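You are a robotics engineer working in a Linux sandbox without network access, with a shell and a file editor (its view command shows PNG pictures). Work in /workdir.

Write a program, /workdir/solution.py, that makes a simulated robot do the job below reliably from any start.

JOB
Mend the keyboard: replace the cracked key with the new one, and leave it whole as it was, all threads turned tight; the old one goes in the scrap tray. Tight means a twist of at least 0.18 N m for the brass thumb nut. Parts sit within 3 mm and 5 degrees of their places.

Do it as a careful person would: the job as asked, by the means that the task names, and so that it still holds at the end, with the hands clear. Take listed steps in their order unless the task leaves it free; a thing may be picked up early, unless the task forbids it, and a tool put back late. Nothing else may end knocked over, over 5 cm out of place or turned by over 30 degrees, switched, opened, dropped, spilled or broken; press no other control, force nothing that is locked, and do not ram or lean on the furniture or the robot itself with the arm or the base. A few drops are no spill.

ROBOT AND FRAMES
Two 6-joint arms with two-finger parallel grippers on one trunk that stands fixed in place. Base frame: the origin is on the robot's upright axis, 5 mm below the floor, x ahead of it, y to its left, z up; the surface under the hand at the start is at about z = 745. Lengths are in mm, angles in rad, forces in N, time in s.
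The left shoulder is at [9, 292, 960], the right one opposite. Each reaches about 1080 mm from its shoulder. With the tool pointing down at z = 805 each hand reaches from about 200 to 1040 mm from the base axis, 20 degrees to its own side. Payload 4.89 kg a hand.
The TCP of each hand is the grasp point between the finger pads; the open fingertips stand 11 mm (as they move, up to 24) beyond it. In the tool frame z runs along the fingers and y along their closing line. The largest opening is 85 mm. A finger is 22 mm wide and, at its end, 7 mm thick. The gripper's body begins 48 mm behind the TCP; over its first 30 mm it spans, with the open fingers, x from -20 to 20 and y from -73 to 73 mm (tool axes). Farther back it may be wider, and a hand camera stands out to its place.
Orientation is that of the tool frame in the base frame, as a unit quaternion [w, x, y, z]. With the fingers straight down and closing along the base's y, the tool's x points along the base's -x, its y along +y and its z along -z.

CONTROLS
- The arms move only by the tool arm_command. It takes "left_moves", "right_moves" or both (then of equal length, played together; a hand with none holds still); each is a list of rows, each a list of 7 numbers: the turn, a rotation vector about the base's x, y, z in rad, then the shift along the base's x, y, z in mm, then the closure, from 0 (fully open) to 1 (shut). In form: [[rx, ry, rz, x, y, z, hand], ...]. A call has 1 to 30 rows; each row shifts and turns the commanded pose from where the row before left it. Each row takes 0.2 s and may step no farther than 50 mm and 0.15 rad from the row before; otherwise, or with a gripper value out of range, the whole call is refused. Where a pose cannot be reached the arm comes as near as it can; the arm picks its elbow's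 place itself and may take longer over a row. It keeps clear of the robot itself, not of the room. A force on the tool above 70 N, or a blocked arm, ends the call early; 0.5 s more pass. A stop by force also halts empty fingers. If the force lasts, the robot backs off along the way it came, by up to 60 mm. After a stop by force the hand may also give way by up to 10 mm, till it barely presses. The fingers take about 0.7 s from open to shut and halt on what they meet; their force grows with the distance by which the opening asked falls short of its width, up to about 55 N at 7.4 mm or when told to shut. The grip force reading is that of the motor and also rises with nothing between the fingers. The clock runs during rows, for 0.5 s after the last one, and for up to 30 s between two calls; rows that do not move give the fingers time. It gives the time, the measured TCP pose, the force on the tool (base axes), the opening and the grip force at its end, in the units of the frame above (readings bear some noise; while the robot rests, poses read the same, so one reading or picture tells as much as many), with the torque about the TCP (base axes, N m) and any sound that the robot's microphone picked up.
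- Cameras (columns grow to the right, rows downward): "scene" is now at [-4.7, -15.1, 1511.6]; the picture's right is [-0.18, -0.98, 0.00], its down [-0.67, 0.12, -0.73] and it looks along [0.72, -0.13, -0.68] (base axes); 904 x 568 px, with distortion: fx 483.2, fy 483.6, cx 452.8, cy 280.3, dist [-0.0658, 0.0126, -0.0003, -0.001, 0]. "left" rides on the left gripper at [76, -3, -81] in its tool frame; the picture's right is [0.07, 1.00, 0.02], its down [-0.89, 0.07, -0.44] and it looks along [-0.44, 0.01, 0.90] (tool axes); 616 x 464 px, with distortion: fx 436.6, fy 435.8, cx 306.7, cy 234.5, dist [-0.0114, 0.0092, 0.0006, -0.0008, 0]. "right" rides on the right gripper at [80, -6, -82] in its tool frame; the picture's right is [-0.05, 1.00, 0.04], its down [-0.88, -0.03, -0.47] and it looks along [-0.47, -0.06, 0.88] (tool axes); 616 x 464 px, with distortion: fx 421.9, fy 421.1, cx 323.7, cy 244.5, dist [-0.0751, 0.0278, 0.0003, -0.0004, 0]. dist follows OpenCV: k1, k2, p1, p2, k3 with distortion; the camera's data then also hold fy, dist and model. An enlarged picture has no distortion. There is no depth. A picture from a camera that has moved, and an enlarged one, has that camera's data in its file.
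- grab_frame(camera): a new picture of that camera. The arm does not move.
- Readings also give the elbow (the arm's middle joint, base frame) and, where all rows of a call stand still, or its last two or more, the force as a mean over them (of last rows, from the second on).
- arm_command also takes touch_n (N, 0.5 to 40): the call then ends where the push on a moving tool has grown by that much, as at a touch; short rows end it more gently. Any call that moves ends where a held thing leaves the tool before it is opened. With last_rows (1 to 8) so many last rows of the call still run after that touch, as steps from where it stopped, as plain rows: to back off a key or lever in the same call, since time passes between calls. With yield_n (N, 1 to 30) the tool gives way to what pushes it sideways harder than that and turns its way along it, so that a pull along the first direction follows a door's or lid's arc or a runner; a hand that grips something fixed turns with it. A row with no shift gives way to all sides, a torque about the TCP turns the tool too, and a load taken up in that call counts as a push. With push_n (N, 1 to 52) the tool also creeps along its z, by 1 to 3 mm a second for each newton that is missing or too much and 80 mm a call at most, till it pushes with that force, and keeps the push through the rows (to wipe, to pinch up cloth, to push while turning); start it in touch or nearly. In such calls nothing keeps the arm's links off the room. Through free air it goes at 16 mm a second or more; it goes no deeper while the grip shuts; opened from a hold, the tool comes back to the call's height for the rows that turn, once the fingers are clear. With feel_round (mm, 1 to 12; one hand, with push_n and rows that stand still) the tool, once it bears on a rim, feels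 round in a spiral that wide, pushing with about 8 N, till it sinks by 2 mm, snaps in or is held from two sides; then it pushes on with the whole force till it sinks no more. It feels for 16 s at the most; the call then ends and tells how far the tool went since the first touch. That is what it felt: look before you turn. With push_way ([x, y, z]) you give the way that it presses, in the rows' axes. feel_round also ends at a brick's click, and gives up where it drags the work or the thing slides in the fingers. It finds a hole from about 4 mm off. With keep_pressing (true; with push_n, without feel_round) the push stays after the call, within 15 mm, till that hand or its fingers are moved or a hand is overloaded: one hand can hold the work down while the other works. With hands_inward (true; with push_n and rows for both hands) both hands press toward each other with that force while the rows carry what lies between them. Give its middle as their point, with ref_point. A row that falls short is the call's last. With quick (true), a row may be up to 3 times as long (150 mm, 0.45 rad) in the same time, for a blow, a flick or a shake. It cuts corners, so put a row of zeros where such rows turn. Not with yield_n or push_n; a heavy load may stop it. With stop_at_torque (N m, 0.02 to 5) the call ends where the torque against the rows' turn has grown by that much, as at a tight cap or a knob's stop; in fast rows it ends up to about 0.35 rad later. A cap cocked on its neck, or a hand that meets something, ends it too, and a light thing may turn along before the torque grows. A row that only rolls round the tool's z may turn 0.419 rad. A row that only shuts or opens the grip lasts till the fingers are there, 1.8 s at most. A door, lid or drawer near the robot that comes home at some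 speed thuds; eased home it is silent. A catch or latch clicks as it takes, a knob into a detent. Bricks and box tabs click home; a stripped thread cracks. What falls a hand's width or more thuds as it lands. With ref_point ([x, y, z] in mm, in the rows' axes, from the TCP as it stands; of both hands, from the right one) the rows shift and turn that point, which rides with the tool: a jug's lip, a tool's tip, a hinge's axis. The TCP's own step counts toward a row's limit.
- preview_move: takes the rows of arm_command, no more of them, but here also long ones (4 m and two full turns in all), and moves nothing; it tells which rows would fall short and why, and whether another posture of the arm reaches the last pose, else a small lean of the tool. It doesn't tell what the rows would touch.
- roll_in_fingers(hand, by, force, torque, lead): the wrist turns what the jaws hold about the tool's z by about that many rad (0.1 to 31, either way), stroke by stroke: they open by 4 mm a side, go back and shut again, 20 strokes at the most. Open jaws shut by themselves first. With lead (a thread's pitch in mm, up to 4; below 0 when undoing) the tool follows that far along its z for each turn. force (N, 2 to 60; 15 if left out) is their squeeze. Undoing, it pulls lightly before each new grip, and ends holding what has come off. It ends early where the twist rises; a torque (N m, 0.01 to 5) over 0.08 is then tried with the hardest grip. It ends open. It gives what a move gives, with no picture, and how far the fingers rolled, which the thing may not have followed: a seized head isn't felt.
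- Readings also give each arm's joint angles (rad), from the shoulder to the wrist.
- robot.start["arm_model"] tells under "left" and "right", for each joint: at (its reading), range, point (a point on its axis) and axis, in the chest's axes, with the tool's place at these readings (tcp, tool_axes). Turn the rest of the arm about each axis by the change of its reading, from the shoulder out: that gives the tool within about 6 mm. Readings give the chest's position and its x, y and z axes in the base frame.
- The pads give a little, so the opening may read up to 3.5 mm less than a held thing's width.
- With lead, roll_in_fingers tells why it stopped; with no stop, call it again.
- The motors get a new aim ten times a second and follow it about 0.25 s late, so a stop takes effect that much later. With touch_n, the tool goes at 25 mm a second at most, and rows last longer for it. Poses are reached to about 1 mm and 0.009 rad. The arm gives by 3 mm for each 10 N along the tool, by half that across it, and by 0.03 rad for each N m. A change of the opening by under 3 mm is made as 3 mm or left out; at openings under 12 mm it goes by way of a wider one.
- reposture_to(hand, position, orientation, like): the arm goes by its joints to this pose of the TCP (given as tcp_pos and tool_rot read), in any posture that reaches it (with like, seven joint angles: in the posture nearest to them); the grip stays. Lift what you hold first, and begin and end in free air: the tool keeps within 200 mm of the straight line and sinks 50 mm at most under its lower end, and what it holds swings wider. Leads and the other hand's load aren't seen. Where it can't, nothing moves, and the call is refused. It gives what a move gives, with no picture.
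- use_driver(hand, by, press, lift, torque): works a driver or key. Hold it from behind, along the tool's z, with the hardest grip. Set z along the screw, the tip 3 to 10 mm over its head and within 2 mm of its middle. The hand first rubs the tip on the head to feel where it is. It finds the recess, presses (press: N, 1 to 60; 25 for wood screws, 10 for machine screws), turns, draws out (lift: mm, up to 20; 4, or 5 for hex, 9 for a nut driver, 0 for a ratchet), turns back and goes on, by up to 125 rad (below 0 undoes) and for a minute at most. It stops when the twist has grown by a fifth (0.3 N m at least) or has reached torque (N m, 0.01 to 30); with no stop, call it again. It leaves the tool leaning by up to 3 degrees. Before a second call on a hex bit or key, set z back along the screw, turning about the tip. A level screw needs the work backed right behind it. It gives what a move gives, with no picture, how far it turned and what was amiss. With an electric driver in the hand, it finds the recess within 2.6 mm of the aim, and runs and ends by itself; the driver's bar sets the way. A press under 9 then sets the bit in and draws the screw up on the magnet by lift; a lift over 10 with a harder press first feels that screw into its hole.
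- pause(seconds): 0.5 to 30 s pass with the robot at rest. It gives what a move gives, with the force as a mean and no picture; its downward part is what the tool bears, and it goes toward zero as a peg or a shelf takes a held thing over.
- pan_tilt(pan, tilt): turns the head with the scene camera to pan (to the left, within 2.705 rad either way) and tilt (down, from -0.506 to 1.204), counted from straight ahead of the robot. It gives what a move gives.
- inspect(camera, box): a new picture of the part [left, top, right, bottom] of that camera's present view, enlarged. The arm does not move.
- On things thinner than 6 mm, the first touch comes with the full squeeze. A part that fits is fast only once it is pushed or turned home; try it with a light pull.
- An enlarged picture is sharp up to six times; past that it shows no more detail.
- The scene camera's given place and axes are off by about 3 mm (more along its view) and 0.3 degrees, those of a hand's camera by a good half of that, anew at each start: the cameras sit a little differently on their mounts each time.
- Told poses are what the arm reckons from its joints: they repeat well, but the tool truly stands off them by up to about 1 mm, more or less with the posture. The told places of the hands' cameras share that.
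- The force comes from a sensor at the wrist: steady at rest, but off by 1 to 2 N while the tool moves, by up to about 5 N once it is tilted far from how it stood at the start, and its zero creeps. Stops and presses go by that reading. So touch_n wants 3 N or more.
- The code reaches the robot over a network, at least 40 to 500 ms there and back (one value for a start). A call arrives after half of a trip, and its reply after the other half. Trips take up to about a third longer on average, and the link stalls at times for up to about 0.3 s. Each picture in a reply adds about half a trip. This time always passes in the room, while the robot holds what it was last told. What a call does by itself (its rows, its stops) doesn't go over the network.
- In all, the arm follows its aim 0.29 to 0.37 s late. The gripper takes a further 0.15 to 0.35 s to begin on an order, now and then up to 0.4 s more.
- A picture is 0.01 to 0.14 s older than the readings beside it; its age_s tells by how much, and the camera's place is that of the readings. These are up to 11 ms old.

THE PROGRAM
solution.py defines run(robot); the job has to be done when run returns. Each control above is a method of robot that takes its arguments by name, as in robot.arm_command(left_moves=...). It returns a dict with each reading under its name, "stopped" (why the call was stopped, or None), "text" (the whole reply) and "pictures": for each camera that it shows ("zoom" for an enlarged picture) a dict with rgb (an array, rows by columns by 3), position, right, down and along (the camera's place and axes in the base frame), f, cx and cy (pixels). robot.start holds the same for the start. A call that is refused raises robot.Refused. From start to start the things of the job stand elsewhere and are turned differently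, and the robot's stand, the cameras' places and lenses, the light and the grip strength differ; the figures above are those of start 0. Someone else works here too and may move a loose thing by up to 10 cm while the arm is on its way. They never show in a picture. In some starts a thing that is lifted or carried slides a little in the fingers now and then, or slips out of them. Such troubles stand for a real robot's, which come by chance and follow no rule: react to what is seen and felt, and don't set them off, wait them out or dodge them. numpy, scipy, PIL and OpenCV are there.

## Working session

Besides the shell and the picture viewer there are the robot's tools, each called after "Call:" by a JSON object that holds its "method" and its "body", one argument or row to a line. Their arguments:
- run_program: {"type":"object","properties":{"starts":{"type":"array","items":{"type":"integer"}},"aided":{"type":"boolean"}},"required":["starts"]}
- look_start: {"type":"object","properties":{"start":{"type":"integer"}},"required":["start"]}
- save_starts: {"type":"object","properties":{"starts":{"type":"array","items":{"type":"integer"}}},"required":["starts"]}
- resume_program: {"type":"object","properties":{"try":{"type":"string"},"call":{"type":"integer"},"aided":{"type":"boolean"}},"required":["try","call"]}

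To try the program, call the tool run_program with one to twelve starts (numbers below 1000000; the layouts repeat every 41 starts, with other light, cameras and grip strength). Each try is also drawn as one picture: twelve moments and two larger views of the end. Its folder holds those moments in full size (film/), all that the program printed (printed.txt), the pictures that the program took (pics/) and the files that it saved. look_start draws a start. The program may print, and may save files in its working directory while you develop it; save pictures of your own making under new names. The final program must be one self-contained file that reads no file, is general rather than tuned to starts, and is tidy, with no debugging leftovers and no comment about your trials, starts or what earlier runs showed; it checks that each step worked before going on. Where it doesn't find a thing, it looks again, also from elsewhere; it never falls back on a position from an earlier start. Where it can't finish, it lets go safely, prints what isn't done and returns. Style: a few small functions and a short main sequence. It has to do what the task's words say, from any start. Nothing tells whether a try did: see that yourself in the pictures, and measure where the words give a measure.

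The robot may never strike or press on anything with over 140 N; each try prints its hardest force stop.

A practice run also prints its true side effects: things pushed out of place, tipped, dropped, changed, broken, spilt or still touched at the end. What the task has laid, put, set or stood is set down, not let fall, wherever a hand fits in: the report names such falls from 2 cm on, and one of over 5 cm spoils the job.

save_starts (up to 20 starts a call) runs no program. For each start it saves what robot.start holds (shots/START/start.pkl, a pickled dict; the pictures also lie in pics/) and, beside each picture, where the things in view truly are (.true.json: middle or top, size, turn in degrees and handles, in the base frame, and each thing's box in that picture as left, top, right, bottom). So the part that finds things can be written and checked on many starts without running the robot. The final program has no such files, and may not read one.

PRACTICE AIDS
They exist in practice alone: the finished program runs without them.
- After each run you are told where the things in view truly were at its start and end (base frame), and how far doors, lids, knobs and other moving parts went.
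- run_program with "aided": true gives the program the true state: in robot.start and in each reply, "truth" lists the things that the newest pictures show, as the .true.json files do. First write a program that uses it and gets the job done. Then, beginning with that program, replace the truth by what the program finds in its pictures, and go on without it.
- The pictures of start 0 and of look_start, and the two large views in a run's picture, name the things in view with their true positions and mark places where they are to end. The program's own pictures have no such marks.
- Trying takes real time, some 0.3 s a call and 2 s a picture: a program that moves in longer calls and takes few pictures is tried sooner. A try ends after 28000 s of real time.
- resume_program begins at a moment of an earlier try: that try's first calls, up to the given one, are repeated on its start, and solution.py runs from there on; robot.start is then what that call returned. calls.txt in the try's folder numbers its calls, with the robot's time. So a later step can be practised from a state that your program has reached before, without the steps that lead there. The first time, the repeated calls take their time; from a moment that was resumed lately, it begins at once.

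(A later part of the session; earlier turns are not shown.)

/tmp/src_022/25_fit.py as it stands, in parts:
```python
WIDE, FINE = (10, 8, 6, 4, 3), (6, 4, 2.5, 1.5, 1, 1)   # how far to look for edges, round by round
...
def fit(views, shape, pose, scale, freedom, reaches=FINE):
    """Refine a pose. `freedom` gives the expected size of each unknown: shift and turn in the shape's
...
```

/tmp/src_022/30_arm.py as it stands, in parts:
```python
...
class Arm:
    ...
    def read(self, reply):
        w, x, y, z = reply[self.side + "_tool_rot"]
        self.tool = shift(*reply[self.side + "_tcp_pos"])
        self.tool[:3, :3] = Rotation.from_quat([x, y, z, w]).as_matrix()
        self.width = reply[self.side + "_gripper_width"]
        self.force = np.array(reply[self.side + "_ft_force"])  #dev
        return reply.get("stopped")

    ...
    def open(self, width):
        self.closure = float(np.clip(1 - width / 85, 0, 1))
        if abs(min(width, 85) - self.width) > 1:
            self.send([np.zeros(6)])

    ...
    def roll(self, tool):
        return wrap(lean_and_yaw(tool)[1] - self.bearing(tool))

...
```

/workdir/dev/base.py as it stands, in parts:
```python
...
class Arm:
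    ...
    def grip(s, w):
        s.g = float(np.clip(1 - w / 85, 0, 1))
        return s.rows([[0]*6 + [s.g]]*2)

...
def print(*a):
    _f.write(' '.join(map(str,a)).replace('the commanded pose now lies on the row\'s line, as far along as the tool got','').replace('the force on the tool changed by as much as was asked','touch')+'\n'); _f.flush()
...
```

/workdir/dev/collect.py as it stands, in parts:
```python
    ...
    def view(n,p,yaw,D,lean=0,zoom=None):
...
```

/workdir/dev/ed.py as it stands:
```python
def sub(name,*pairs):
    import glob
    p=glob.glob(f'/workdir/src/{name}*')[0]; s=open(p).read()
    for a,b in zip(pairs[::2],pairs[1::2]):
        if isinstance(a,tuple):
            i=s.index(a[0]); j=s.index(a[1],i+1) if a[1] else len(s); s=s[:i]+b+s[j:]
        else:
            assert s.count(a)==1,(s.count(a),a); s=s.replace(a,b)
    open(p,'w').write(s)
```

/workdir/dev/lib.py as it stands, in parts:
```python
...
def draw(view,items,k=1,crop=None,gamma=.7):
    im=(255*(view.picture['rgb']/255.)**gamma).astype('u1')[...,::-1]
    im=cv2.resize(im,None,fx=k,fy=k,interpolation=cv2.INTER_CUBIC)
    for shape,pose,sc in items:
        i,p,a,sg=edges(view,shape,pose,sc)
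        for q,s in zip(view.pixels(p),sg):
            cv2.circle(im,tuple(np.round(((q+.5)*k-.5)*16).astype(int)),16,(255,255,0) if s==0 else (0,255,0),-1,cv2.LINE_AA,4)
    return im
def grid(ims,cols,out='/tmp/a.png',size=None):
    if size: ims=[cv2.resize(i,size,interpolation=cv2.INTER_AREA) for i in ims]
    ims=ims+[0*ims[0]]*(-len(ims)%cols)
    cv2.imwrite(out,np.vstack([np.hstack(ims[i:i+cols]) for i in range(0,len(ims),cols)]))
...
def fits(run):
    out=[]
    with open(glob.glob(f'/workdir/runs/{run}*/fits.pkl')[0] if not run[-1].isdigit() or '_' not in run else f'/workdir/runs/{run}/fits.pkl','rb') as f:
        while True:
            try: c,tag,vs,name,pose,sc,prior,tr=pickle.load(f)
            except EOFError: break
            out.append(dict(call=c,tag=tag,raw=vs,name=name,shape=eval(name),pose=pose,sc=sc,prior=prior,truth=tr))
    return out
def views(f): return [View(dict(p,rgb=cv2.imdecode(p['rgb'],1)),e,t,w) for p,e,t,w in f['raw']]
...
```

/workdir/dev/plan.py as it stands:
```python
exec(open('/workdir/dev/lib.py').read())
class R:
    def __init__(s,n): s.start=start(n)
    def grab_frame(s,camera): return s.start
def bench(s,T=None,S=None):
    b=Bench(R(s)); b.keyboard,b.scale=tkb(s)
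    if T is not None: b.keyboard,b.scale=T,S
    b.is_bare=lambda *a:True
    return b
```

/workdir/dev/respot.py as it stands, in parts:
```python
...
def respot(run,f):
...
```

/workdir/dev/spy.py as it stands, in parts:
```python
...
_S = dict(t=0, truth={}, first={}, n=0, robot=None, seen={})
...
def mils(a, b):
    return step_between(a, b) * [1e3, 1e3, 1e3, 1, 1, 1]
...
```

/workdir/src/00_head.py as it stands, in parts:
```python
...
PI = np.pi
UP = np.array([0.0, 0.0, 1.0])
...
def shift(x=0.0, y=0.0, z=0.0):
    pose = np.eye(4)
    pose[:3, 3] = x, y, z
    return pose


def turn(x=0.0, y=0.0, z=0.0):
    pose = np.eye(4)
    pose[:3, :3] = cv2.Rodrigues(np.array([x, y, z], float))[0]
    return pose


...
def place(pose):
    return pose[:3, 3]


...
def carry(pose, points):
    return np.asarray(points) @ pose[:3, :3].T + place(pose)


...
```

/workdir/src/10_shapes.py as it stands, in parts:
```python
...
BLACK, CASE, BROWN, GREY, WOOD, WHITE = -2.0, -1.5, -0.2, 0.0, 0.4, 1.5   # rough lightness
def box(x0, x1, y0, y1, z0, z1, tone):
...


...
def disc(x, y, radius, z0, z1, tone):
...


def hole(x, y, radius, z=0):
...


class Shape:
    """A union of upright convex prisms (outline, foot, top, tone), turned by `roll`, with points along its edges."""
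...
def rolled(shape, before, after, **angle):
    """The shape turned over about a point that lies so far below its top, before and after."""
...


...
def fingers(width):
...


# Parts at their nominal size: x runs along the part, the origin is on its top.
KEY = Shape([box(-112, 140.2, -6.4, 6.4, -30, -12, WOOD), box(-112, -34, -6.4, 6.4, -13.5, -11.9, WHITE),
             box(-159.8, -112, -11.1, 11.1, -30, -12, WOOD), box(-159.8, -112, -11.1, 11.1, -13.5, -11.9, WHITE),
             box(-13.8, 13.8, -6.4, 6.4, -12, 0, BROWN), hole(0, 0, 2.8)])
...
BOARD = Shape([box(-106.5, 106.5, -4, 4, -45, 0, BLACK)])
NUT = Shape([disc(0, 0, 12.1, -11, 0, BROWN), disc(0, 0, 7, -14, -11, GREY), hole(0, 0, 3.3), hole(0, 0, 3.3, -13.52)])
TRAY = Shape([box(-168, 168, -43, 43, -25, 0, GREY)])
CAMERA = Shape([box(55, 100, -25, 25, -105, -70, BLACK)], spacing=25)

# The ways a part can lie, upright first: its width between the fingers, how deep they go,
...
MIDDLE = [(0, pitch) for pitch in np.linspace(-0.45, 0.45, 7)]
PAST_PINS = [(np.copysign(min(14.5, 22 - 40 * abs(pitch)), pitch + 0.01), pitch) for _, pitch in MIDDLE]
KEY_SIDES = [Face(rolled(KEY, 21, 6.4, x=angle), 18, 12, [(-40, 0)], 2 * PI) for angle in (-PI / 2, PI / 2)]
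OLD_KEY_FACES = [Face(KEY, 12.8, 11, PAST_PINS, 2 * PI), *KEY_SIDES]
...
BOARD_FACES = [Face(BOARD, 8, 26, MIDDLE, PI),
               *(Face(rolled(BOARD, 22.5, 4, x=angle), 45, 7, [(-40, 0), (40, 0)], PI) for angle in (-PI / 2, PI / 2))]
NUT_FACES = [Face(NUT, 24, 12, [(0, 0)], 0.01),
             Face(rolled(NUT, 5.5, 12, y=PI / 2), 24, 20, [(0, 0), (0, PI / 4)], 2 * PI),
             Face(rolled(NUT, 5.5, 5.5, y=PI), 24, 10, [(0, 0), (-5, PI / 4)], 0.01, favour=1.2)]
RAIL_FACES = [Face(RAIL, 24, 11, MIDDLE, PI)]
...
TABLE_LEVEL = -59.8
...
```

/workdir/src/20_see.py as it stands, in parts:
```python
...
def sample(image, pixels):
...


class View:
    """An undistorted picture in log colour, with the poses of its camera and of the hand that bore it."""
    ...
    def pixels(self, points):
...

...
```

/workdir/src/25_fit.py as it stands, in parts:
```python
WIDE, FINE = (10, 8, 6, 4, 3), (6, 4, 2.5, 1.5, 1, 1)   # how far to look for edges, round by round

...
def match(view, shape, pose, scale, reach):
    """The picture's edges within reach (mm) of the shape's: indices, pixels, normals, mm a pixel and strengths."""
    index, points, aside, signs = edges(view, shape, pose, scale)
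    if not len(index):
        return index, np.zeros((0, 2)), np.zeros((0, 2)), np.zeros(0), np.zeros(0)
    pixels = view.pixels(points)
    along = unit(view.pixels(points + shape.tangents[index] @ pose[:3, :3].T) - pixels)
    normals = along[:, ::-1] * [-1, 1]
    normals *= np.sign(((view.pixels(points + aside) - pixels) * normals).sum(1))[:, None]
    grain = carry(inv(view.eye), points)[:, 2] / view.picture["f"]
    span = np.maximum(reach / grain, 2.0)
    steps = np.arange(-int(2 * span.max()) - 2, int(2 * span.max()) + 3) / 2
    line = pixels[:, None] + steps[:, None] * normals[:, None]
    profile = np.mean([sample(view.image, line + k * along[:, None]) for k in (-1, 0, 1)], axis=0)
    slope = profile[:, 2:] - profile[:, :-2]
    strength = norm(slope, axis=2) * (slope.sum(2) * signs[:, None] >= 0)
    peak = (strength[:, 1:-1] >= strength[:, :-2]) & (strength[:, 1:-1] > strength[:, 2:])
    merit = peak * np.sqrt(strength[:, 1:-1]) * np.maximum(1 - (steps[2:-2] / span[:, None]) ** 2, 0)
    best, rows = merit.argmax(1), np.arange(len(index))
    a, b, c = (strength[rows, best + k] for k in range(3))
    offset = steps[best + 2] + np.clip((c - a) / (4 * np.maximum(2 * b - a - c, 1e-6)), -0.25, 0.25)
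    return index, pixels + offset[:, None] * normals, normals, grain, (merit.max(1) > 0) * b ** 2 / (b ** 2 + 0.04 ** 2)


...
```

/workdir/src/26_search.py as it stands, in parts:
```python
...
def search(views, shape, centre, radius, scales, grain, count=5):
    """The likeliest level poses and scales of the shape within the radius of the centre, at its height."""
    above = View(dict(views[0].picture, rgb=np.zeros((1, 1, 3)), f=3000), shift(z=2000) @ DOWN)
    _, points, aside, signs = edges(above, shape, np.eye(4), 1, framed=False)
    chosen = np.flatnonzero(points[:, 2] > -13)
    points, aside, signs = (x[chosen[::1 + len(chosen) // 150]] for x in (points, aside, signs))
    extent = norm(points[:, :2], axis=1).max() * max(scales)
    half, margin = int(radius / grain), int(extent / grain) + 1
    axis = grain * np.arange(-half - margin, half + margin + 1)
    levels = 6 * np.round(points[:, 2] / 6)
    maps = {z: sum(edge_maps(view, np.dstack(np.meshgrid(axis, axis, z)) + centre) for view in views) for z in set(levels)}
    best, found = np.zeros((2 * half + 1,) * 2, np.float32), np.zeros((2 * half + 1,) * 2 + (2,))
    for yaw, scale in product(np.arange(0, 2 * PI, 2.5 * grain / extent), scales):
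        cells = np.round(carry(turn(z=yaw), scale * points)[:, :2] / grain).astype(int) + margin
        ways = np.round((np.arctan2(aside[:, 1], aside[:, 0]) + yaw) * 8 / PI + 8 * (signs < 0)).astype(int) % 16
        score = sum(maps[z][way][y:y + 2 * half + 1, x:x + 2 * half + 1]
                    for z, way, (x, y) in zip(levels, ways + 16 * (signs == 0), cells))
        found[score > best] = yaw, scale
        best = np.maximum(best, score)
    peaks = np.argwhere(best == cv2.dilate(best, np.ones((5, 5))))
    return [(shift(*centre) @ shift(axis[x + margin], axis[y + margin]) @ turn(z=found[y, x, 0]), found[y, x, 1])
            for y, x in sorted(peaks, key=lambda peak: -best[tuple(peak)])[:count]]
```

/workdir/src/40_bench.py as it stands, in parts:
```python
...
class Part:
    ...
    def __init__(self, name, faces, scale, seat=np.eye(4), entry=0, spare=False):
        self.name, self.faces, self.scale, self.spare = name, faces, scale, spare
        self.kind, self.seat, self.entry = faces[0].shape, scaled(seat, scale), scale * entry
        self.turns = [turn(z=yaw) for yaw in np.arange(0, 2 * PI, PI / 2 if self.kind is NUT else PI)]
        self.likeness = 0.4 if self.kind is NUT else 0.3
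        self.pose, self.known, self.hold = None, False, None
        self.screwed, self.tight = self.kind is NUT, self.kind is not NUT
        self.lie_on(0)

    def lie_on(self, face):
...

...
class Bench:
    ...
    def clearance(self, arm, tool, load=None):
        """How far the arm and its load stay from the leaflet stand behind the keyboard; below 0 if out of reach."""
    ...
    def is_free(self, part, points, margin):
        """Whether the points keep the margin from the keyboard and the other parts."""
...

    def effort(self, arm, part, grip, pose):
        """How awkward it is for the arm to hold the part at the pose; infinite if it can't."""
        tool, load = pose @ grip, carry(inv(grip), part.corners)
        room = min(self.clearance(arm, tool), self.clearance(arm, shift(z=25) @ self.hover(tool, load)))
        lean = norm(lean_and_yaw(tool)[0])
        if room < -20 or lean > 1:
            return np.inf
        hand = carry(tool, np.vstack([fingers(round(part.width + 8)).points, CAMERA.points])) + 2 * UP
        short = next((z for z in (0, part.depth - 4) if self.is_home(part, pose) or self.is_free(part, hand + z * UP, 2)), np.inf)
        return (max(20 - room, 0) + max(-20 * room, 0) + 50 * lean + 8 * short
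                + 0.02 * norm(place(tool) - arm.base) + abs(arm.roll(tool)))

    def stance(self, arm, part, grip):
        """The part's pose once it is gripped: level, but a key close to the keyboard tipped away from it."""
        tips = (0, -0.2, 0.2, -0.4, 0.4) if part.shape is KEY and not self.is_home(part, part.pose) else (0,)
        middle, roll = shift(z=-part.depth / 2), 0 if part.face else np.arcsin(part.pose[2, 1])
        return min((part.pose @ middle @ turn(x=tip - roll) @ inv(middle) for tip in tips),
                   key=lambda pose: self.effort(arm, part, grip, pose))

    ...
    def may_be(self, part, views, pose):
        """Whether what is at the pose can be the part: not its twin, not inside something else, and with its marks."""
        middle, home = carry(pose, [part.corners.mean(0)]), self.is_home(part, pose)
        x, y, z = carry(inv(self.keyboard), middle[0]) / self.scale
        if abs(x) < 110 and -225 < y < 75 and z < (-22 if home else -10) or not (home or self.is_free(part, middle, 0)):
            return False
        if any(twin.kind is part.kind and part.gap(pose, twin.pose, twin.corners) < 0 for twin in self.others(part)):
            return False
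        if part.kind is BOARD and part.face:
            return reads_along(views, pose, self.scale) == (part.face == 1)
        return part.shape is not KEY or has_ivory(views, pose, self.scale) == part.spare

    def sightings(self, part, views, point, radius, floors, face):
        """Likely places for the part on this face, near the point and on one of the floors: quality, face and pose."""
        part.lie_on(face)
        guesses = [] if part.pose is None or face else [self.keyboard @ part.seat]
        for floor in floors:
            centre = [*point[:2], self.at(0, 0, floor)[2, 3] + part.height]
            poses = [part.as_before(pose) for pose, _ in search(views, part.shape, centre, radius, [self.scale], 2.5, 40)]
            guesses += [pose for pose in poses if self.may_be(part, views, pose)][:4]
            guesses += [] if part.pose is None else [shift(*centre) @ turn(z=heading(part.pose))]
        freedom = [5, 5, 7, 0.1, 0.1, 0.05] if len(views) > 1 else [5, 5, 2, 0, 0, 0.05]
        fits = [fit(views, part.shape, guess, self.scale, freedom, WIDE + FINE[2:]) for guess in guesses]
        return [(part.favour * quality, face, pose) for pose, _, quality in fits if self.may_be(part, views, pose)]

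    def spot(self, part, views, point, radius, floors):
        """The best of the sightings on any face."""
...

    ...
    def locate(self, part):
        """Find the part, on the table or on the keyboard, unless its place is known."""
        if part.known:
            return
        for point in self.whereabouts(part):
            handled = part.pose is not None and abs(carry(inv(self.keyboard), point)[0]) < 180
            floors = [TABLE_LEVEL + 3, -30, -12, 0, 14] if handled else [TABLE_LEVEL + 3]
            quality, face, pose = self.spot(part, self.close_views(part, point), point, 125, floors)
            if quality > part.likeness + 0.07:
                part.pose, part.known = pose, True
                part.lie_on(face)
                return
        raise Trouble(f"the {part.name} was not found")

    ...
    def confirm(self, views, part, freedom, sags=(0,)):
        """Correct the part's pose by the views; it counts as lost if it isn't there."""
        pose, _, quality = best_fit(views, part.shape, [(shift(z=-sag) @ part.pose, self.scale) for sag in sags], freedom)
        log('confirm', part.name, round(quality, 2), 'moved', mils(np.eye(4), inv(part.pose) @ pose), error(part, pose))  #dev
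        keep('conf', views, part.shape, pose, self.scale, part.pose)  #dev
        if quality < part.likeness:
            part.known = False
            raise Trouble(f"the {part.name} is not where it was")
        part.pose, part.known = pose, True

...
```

View /tmp/a.png

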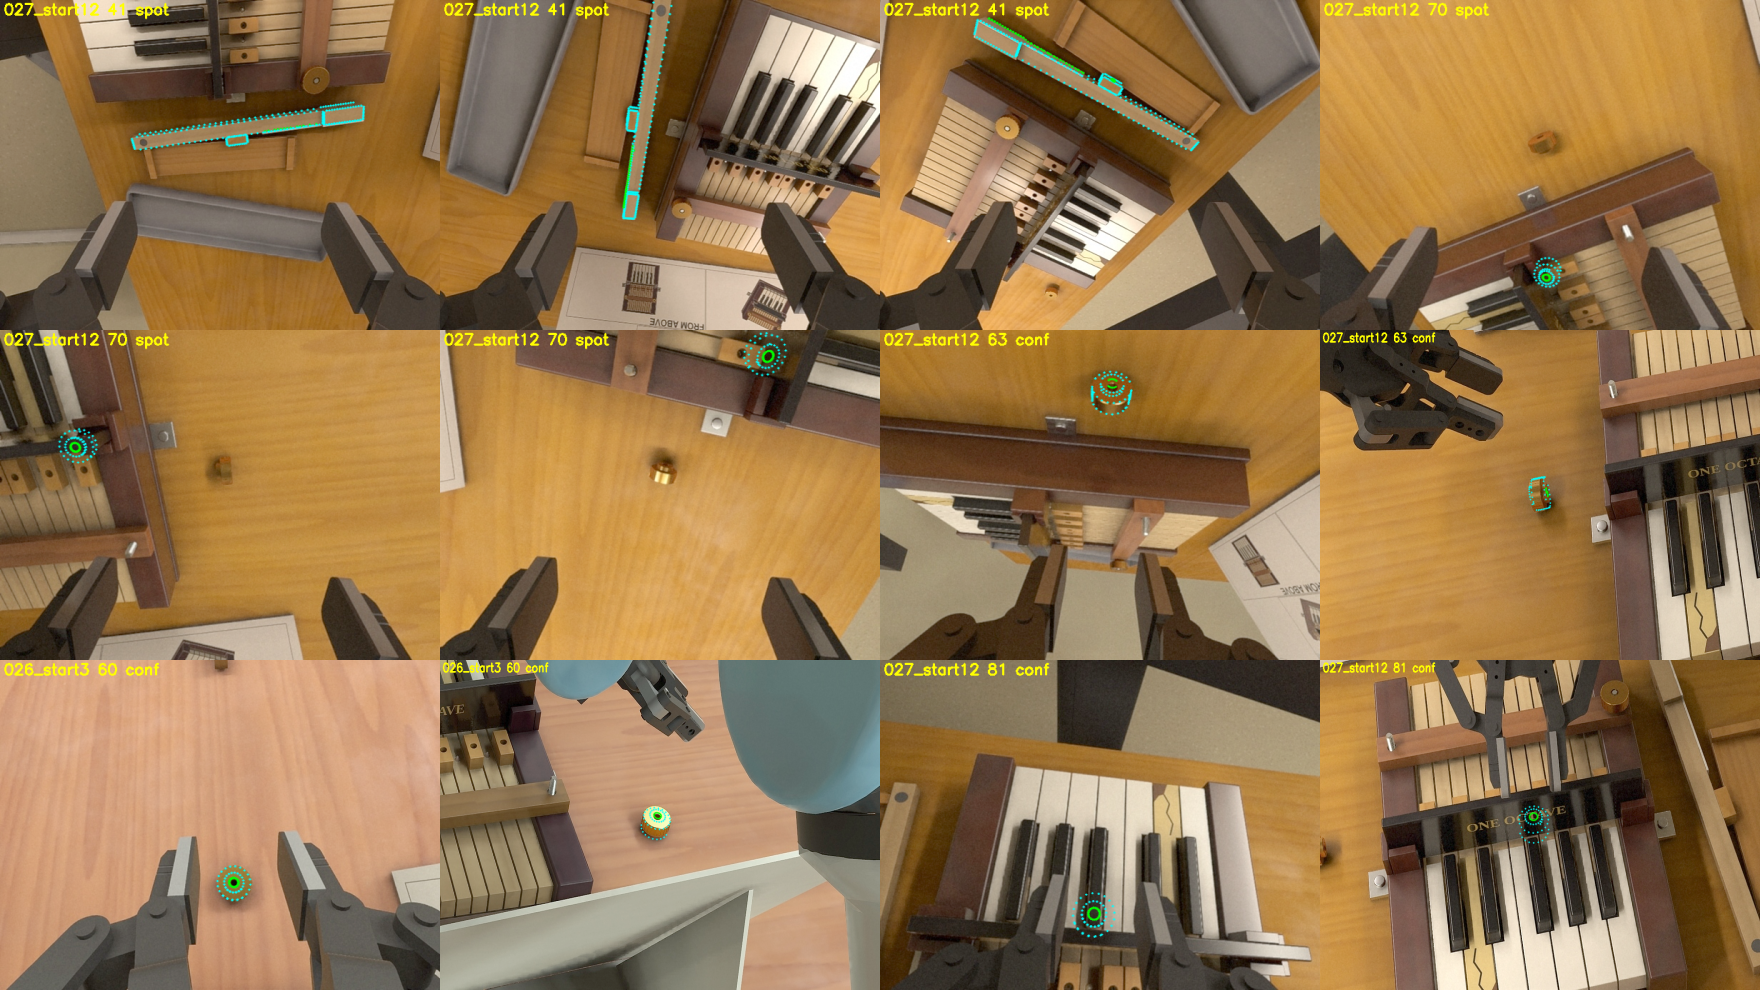

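```bash
cd /workdir && cat > /tmp/p.py <<'EOF'
exec(open('/workdir/dev/ed.py').read())
sub('25', ('''    profile = np.mean(''', '''    peak = '''), '''    profiles = np.array([sample(view.image, line + k * along[:, None]) for k in (-1, 0, 1)])
    slope, skew = np.mean(profiles[:, :, 2:] - profiles[:, :, :-2], axis=0), (profiles[2] - profiles[0])[:, 1:-1]
    strength = norm(slope, axis=2) * (slope.sum(2) * signs[:, None] >= 0)
''',
'''    merit = peak * np''', '''    peak &= (strength > SKEW * norm(skew, axis=2))[:, 1:-1]
    merit = peak * np''', 'WIDE, FINE =', 'SKEW = 1\nWIDE, FINE =')
EOF
python3 /tmp/p.py; cat > dev/q1.py <<'EOF'
exec(open('/workdir/dev/respot.py').read().split("if __name__")[0])
SKEW=float(sys.argv[1])
def spotted(b,part,vs,found,point):
    ts=[t for t in _S['truth'] if part.name.split()[0] in t['name']]+EXTRA
    T=[0,0,0];Fa=[0,0,0]
    for q,face,pose in found:
        part.lie_on(face); c=carry(pose,part.corners.mean(0)); q/=part.favour
        L=T if any(norm(c-t['centre'])<12 for t in ts) else Fa
        L[face]=max(L[face],q)
    print(part.name,'near',np.round(T,2),'false',np.round(Fa,2),flush=True)
for a in '022_start12:213 019_start7:72 027_start12:41 027_start12:48 027_start12:70 027_start12:137 027_start12:122 023_start3:56 023_start12:58 022_start5:151'.split():
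    run,call=a.split(':')
    for f in fits(run):
        if f['tag']=='spot' and f['call']==int(call):
            b,part,vs,point=respot(run,f); _S['truth']=f['truth']; print(SKEW,a,end=' ')
            EXTRA=[dict(centre=place(f['pose'])-7*UP)]*(run=='019_start7')
            b.spot(part,vs,point,125,[TABLE_LEVEL + 3, -30, -12, 0, 14])
EOF
export OMP_NUM_THREADS=1; time ( (python3 dev/q1.py 0; python3 dev/q1.py 1.5) > /tmp/q0 & python3 dev/q1.py 1 > /tmp/q1; wait); cat /tmp/q0 /tmp/q1 | sort -k2,2 -k1,1n
```

```text
0.0 019_start7:72 thumb nut near [0.6  0.39 0.72] false [0.41 0.52 0.38]
1.0 019_start7:72 thumb nut near [0.6  0.29 0.69] false [0.29 0.4  0.29]
1.5 019_start7:72 thumb nut near [0.55 0.22 0.64] false [0.29 0.39 0.24]
0.0 022_start12:213 thumb nut near [0.71 0.44 0.71] false [0.4  0.43 0.46]
1.0 022_start12:213 thumb nut near [0.68 0.27 0.65] false [0.2  0.34 0.23]
1.5 022_start12:213 thumb nut near [0.62 0.26 0.59] false [0.16 0.28 0.29]
0.0 022_start5:151 new key near [0.55 0.38 0.33] false [0.24 0.31 0.28]
1.0 022_start5:151 new key near [0.52 0.11 0.22] false [0.2  0.27 0.23]
1.5 022_start5:151 new key near [0.47 0.11 0.21] false [0.18 0.21 0.2 ]
0.0 023_start12:58 name board near [0.  0.  0.5] false [0.29 0.29 0.32]
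1.0 023_start12:58 name board near [0.   0.   0.49] false [0.28 0.35 0.34]
1.5 023_start12:58 name board near [0.   0.   0.48] false [0.25 0.16 0.33]
0.0 023_start3:56 name board near [0.   0.   0.38] false [0.23 0.2  0.28]
1.0 023_start3:56 name board near [0.   0.   0.36] false [0.21 0.19 0.29]
1.5 023_start3:56 name board near [0.   0.   0.36] false [0.24 0.16 0.17]
0.0 027_start12:122 thumb nut near [0 0 0] false [0.44 0.48 0.44]
1.0 027_start12:122 thumb nut near [0 0 0] false [0.25 0.39 0.25]
1.5 027_start12:122 thumb nut near [0 0 0] false [0.16 0.35 0.14]
0.0 027_start12:137 thumb nut near [0 0 0] false [0.45 0.47 0.42]
1.0 027_start12:137 thumb nut near [0 0 0] false [0.22 0.32 0.21]
1.5 027_start12:137 thumb nut near [0 0 0] false [0.17 0.21 0.19]
0.0 027_start12:41 new key near [0.   0.62 0.39] false [0.36 0.39 0.51]
1.0 027_start12:41 new key near [0.   0.57 0.31] false [0.27 0.32 0.42]
1.5 027_start12:41 new key near [0.   0.54 0.3 ] false [0.26 0.3  0.4 ]
0.0 027_start12:48 thumb nut near [0.61 0.36 0.45] false [0.39 0.4  0.29]
1.0 027_start12:48 thumb nut near [0.59 0.23 0.41] false [0.23 0.25 0.18]
1.5 027_start12:48 thumb nut near [0.58 0.16 0.35] false [0.17 0.18 0.14]
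0.0 027_start12:70 thumb nut near [0.36 0.44 0.36] false [0.44 0.51 0.4 ]
1.0 027_start12:70 thumb nut near [0.19 0.34 0.2 ] false [0.23 0.28 0.2 ]
1.5 027_start12:70 thumb nut near [0.16 0.29 0.15] false [0.17 0.25 0.13]
real	2m22.250s
user	3m24.129s
sys	0m8.970s
```

```bash
cd /workdir && cat >> dev/lib.py <<'EOF'
def zoom(v,shape,pose,sc,r=30,k=7,marks=True):
    x,y=v.pixels(carry(pose,sc*shape.corners.mean(0))).astype(int)
    p=dict(v.picture); p['rgb']=np.pad(p['rgb'],((r,r),(r,r),(0,0)))[y:y+2*r,x:x+2*r]; p['cx']-=x-r; p['cy']-=y-r
    return draw(View(p,v.eye,v.tool,v.width),[(shape,pose,sc)]*marks,k)
EOF
python3 - <<'EOF'
exec(open('/workdir/dev/lib.py').read())
F=fits('027_start12'); f=[x for x in F if x['call']==70][0]; c=[x for x in F if x['call']==63 and x['tag']=='conf'][0]
print([t for t in f['truth'] if 'nut' in t['name']])
vs=views(f); S=NUT_FACES[1].shape
p,_,q=fit(vs,S,c['pose'],f['sc'],[5,5,7,.1,.1,.05]); print(q,carry(p,f['sc']*S.corners.mean(0)),mils(c['pose'],p))
vs+=views(c)[:1]
grid([zoom(v,S,p,f['sc'],marks=m) for m in (0,1) for v in vs],4)
EOF
```

```text
[{'name': 'brass thumb nut', 'centre': [497.0, 307.0, 745.0], 'size': [23.0, 23.0, 13.0], 'yaw': -167.0, 'tilt': 90, 'foot_top_z': [729.0, 761.0]}, {'name': 'brass thumb nut', 'centre': [597.0, 61.0, 802.0], 'size': [23.0, 23.0, 13.0], 'yaw': -76.0, 'tilt': 0, 'foot_top_z': [795.0, 808.0]}]
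0.3452287177309147 [496.66 309.07 746.05] [-61.34  14.55  -7.58   0.89   1.1    2.22]
```

View /tmp/a.png

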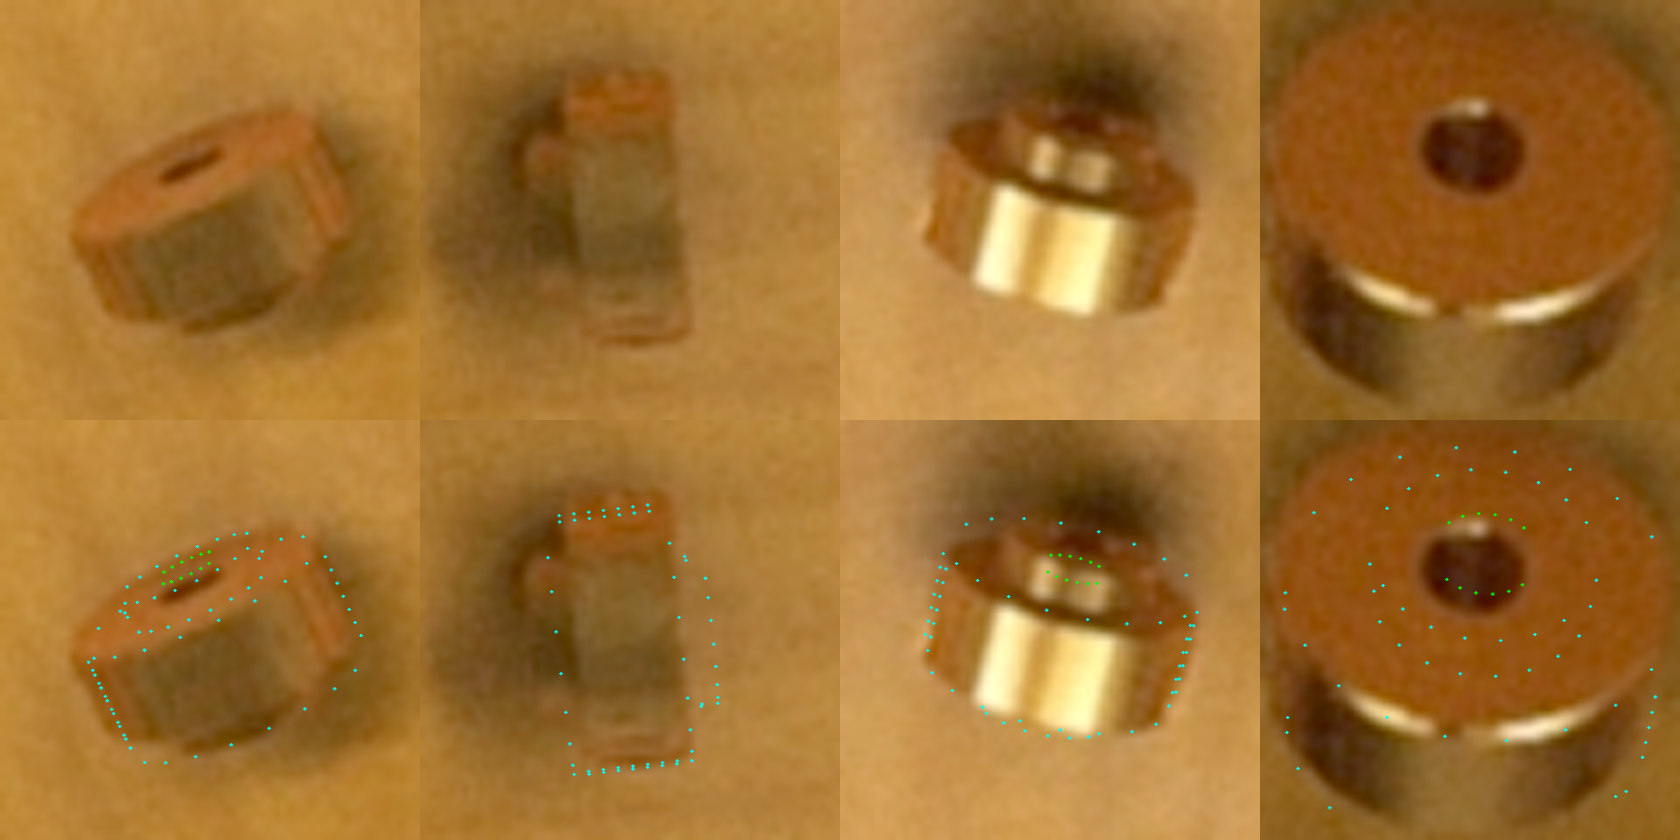

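```bash
cd /workdir && python3 - <<'EOF'
exec(open('/workdir/dev/lib.py').read())
F=fits('027_start12'); f=[x for x in F if x['call']==70][0]; c=[x for x in F if x['call']==63 and x['tag']=='conf'][0]
u=[x for x in fits('022_start12') if x['call']==213][0]; u2=[x for x in fits('019_start7') if x['call']==72][0]; up=[x for x in F if x['call']==48][0]
for h,r,R,rh in [(11,7,12.1,3.3),(10,7,12.1,3.3),(9,7,12.1,3.3),(10,6.5,12.1,3.3),(10,6,12.1,3.3),(10,7.5,12.1,3.3),(10,7,11.8,3.3),(10,7,12.4,3.3),(10,7,12.1,3.0)]:
    N=Shape([disc(0,0,R,-h,0,BROWN),disc(0,0,r,-14,-h,GREY),hole(0,0,rh),hole(0,0,rh,-13.52)])
    o=[fit(views(f),rolled(N,h/2,12,y=PI/2),c['pose']@turn(z=PI),f['sc'],[5,5,7,.1,.1,.1],FINE*2)[2]]
    for g in u,u2: o.append(fit(views(g),rolled(N,h/2,h/2,y=PI),g['pose']@shift(z=-3),g['sc'],[5,5,7,.1,.1,.1])[2])
    for g in u,u2,up: o.append(fit(views(g),N,g['pose'],g['sc'],[5,5,7,.1,.1,.1])[2])
    o.append(fit(views(up),rolled(N,h/2,h/2,y=PI),up['pose']@shift(z=-3),up['sc'],[5,5,7,.1,.1,.1])[2])
    print(h,r,R,rh,np.round(o,2))
EOF
```

```text
11 7 12.1 3.3 [0.41 0.67 0.67 0.65 0.55 0.59 0.41]
10 7 12.1 3.3 [0.42 0.66 0.7  0.62 0.57 0.59 0.4 ]
9 7 12.1 3.3 [0.4  0.65 0.69 0.61 0.59 0.59 0.39]
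10 6.5 12.1 3.3 [0.43 0.63 0.66 0.62 0.57 0.59 0.4 ]
10 6 12.1 3.3 [0.36 0.59 0.62 0.62 0.57 0.59 0.41]
10 7.5 12.1 3.3 [0.45 0.66 0.72 0.62 0.57 0.59 0.4 ]
10 7 11.8 3.3 [0.36 0.63 0.68 0.62 0.6  0.56 0.36]
10 7 12.4 3.3 [0.41 0.64 0.73 0.63 0.53 0.63 0.41]
10 7 12.1 3.0 [0.42 0.64 0.64 0.63 0.51 0.75 0.46]
```

```bash
cd /workdir && cat > /tmp/p.py <<'EOF'
exec(open('/workdir/dev/ed.py').read())
sub('25', 'SKEW = 1\n', '', 'SKEW * ', '')
sub('10', 'NUT = Shape([disc(0, 0, 12.1, -11, 0, BROWN), disc(0, 0, 7, -14, -11, GREY), hole(0, 0, 3.3), hole(0, 0, 3.3, -13.52)])',
'NUT = Shape([disc(0, 0, 12.2, -10, 0, BROWN), disc(0, 0, 7.3, -14, -10, GREY), hole(0, 0, 3.1), hole(0, 0, 3.1, -13.52)])',
'rolled(NUT, 5.5, 12,', 'rolled(NUT, 5, 12,', 'rolled(NUT, 5.5, 5.5, y=PI), 24, 10,', 'rolled(NUT, 5, 5, y=PI), 24, 9,')
sub('26', '2.5 * grain / extent)', 'min(2.5 * grain / extent, 0.2))')
sub('40', '''        if part.kind is BOARD and part.face:''', '''        if part.kind is NUT and not home:
            points = carry(pose, self.scale * part.shape.points)
            return self.is_free(part, points, -3) and (z < -30 or not self.is_free(part, points - 10 * UP, 0))
        if part.kind is BOARD and part.face:''',
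'''            guesses += [pose for pose in poses if self.may_be(part, views, pose)][:4]
''', '''            poses = [pose for pose in poses if self.may_be(part, views, pose)][:4]
            guesses += poses + [pose @ turn(z=PI) for pose in poses if part.period > PI]
''')
EOF
python3 /tmp/p.py; python3 - <<'EOF'
exec(open('/workdir/dev/respot.py').read().split("if __name__")[0])
f=[x for x in fits('027_start12') if x['call']==41][0]
b,part,vs,point=respot('027_start12',f); part.lie_on(1); part.pose=f['pose']; part.known=True
for arm,g in product(b.arms,part.grips):
    tool=part.pose@g
    print(arm.side,b.effort(arm,part,g,part.pose),b.clearance(arm,tool),arm.roll(tool))
    H=np.vstack([fingers(round(part.width + 8)).points, CAMERA.points])
    print([(h,carry(inv(b.keyboard)@tool,h)) for h in H if not b.is_free(part,carry(tool,[h])+9*UP,2)][:3])
EOF
```

```text
left inf 69.3905023535395 -2.348477628308329
[(array([  6.67, -45.5 , -21.1 ]), array([108.09, -29.34, -13.54])), (array([ 13.33, -45.5 , -21.1 ]), array([107.53, -22.69, -13.54]))]
left inf 103.96444786214207 0.7931150252814643
[(array([ -6.67,  45.5 , -21.1 ]), array([108.09, -29.34, -13.54])), (array([-13.33,  45.5 , -21.1 ]), array([107.53, -22.69, -13.54]))]
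right inf -inf 2.968652810164561
[(array([  6.67, -45.5 , -21.1 ]), array([108.09, -29.34, -13.54])), (array([ 13.33, -45.5 , -21.1 ]), array([107.53, -22.69, -13.54]))]
right inf 103.96444786214207 -0.17293984342523228
[(array([ -6.67,  45.5 , -21.1 ]), array([108.09, -29.34, -13.54])), (array([-13.33,  45.5 , -21.1 ]), array([107.53, -22.69, -13.54]))]
```

```bash
cd /workdir && cat > /tmp/p.py <<'EOF'
exec(open('/workdir/dev/ed.py').read())
sub('10', 'CAMERA = Shape([box(55, 100, -25, 25, -105, -70, BLACK)], spacing=25)\n', '',
'''# Parts at their nominal''', '''# Points that fill the room taken by the wrist and the hand's camera, in the tool's frame.
WRIST = np.array(list(product(np.linspace(-65, 100, 12), np.linspace(-40, 40, 6), np.linspace(-200, -80, 7))))

# Parts at their nominal''',
'18, 12, [(-40, 0)], 2 * PI) for angle in (-PI / 2, PI / 2)]', '18, 12, OFF_MIDDLE, 2 * PI) for angle in (-PI / 2, PI / 2)]',
'[(-40, 0), (40, 0)], PI)', 'OFF_MIDDLE, PI)',
'PAST_PINS = ', 'OFF_MIDDLE = [(x, 0) for x in (-80, -40, 40, 80)]\nPAST_PINS = ')
sub('40', 'CAMERA.points', 'WRIST',
'+ 0.02 * norm(place(tool) - arm.base) + abs(arm.roll(tool)))', '+ 0.2 * abs(grip[0, 3]) + 0.02 * norm(place(tool) - arm.base) + abs(arm.roll(tool)))',
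'0.4) if part.shape is KEY and not', '0.4) if part.kind is KEY and not',
'''        self.likeness = 0.4 if self.kind is NUT else 0.3
''', '', 'quality > part.likeness + 0.07', 'quality > 0.35', 'quality < part.likeness', 'quality < 0.27')
EOF
python3 /tmp/p.py; cat > dev/q2.py <<'EOF'
exec(open('/workdir/dev/lib.py').read())
import os
Q={}
for r in sorted(os.listdir('/workdir/runs')):
    if r[:3] not in sys.argv[1:]: continue
    for f in fits(r):
        if f['tag'] in('conf','cal') and not(r=='019_start2' and f['call']>177):
            vs=views(f); p,_,q=fit(vs,f['shape'],f['pose'] if f['prior'] is None else f['prior'],f['sc'],[3,3,2,.02,.02,.02])
            d=place(inv(f['pose'])@p)
            Q.setdefault(f['name'],[]).append((round(q,2),r,f['call'],d.round(1)))
for k,v in Q.items():
    v.sort(key=lambda x:x[0]); print(k,len(v),np.percentile([x[0] for x in v],[0,5,50]),[x[:3] for x in v[:3]]); print('   moved',[x for x in v if norm(x[3][:2])>1.5][:6])
EOF
export OMP_NUM_THREADS=1; (python3 dev/q2.py 019 > /tmp/q0 & python3 dev/q2.py 022 > /tmp/q1; wait); cat /tmp/q0 /tmp/q1 | sed 's/np.float64//g; s/array//g'
```

```text
KEYBOARD 24 [0.46 0.49 0.56] [((0.46), '019_start0', 27), ((0.49), '019_start0', 20), ((0.49), '019_start9', 33)]
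   moved [((0.53), '019_start7', 35, ([ 0.5, -1.8,  1.2])), ((0.63), '019_start9', 35, ([ 0.1, -2.1, -2.3])), ((0.66), '019_start3', 35, ([-0.2, -1.6, -1.9]))]
BOARD 37 [0.37 0.41 0.56] [((0.37), '019_start4', 49), ((0.4), '019_start4', 271), ((0.41), '019_start1', 51)]
   moved [((0.55), '019_start9', 275, ([-1.4, -0.9, -2.3]))]
NUT 82 [0.4  0.53 0.74] [((0.4), '019_start7', 206), ((0.42), '019_start7', 225), ((0.45), '019_start7', 213)]
   moved [((0.45), '019_start7', 213, ([-0.2, -1.5, -1.2])), ((0.9), '019_start7', 234, ([ 1.9, -0.2,  2.7]))]
RAIL 38 [0.31 0.37 0.6 ] [((0.31), '019_start9', 100), ((0.34), '019_start9', 210), ((0.37), '019_start1', 192)]
   moved []
KEY 49 [0.41 0.46 0.58] [((0.41), '019_start4', 149), ((0.42), '019_start1', 168), ((0.46), '019_start1', 116)]
   moved [((0.52), '019_start7', 151, ([-2.3,  0.1, -0.6]))]
TRAY 14 [0.42 0.46 0.58] [((0.42), '019_start0', 112), ((0.48), '019_start0', 120), ((0.48), '019_start4', 151)]
   moved [((0.42), '019_start0', 112, ([-1.8, -0.5,  2.2])), ((0.53), '019_start3', 128, ([-2.2,  0.2, -0.7])), ((0.66), '019_start1', 125, ([ 2.2,  0.7, -3.9])), ((0.68), '019_start16', 132, ([ 1.9,  0.2, -1. ]))]
KEYBOARD 24 [0.42 0.48 0.54] [((0.42), '022_start5', 33), ((0.48), '022_start6', 33), ((0.5), '022_start8', 35)]
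   moved []
BOARD 37 [0.5  0.51 0.71] [((0.5), '022_start13', 51), ((0.5), '022_start8', 39), ((0.51), '022_start10', 265)]
   moved []
NUT 78 [0.42 0.44 0.68] [((0.42), '022_start10', 84), ((0.44), '022_start10', 227), ((0.44), '022_start13', 71)]
   moved [((0.46), '022_start5', 65, ([ 0.5, -1.6,  2.5])), ((0.66), '022_start6', 189, ([ 0.3, -1.6,  2.4])), ((0.86), '022_start10', 211, ([ 1.5, -0.2,  2.2]))]
RAIL 40 [0.31 0.44 0.65] [((0.31), '022_start6', 90), ((0.41), '022_start10', 96), ((0.44), '022_start6', 177)]
   moved []
KEY 41 [0.41 0.47 0.66] [((0.41), '022_start5', 120), ((0.45), '022_start2', 130), ((0.47), '022_start5', 137)]
   moved [((0.47), '022_start5', 137, ([-1.5,  0.1,  3.8])), ((0.48), '022_start5', 156, ([-1.9,  0.2,  5.2]))]
TRAY 16 [0.36 0.4  0.54] [((0.36), '022_start10', 145), ((0.41), '022_start8', 121), ((0.43), '022_start11', 118)]
   moved [((0.41), '022_start8', 121, ([ 3. ,  0.6, -4.8])), ((0.55), '022_start6', 122, ([1.9, 0.3, 2.5])), ((0.57), '022_start5', 122, ([2. , 0.7, 2.2])), ((0.69), '022_start2', 132, ([ 1.5, -0.1, -0.5]))]
```

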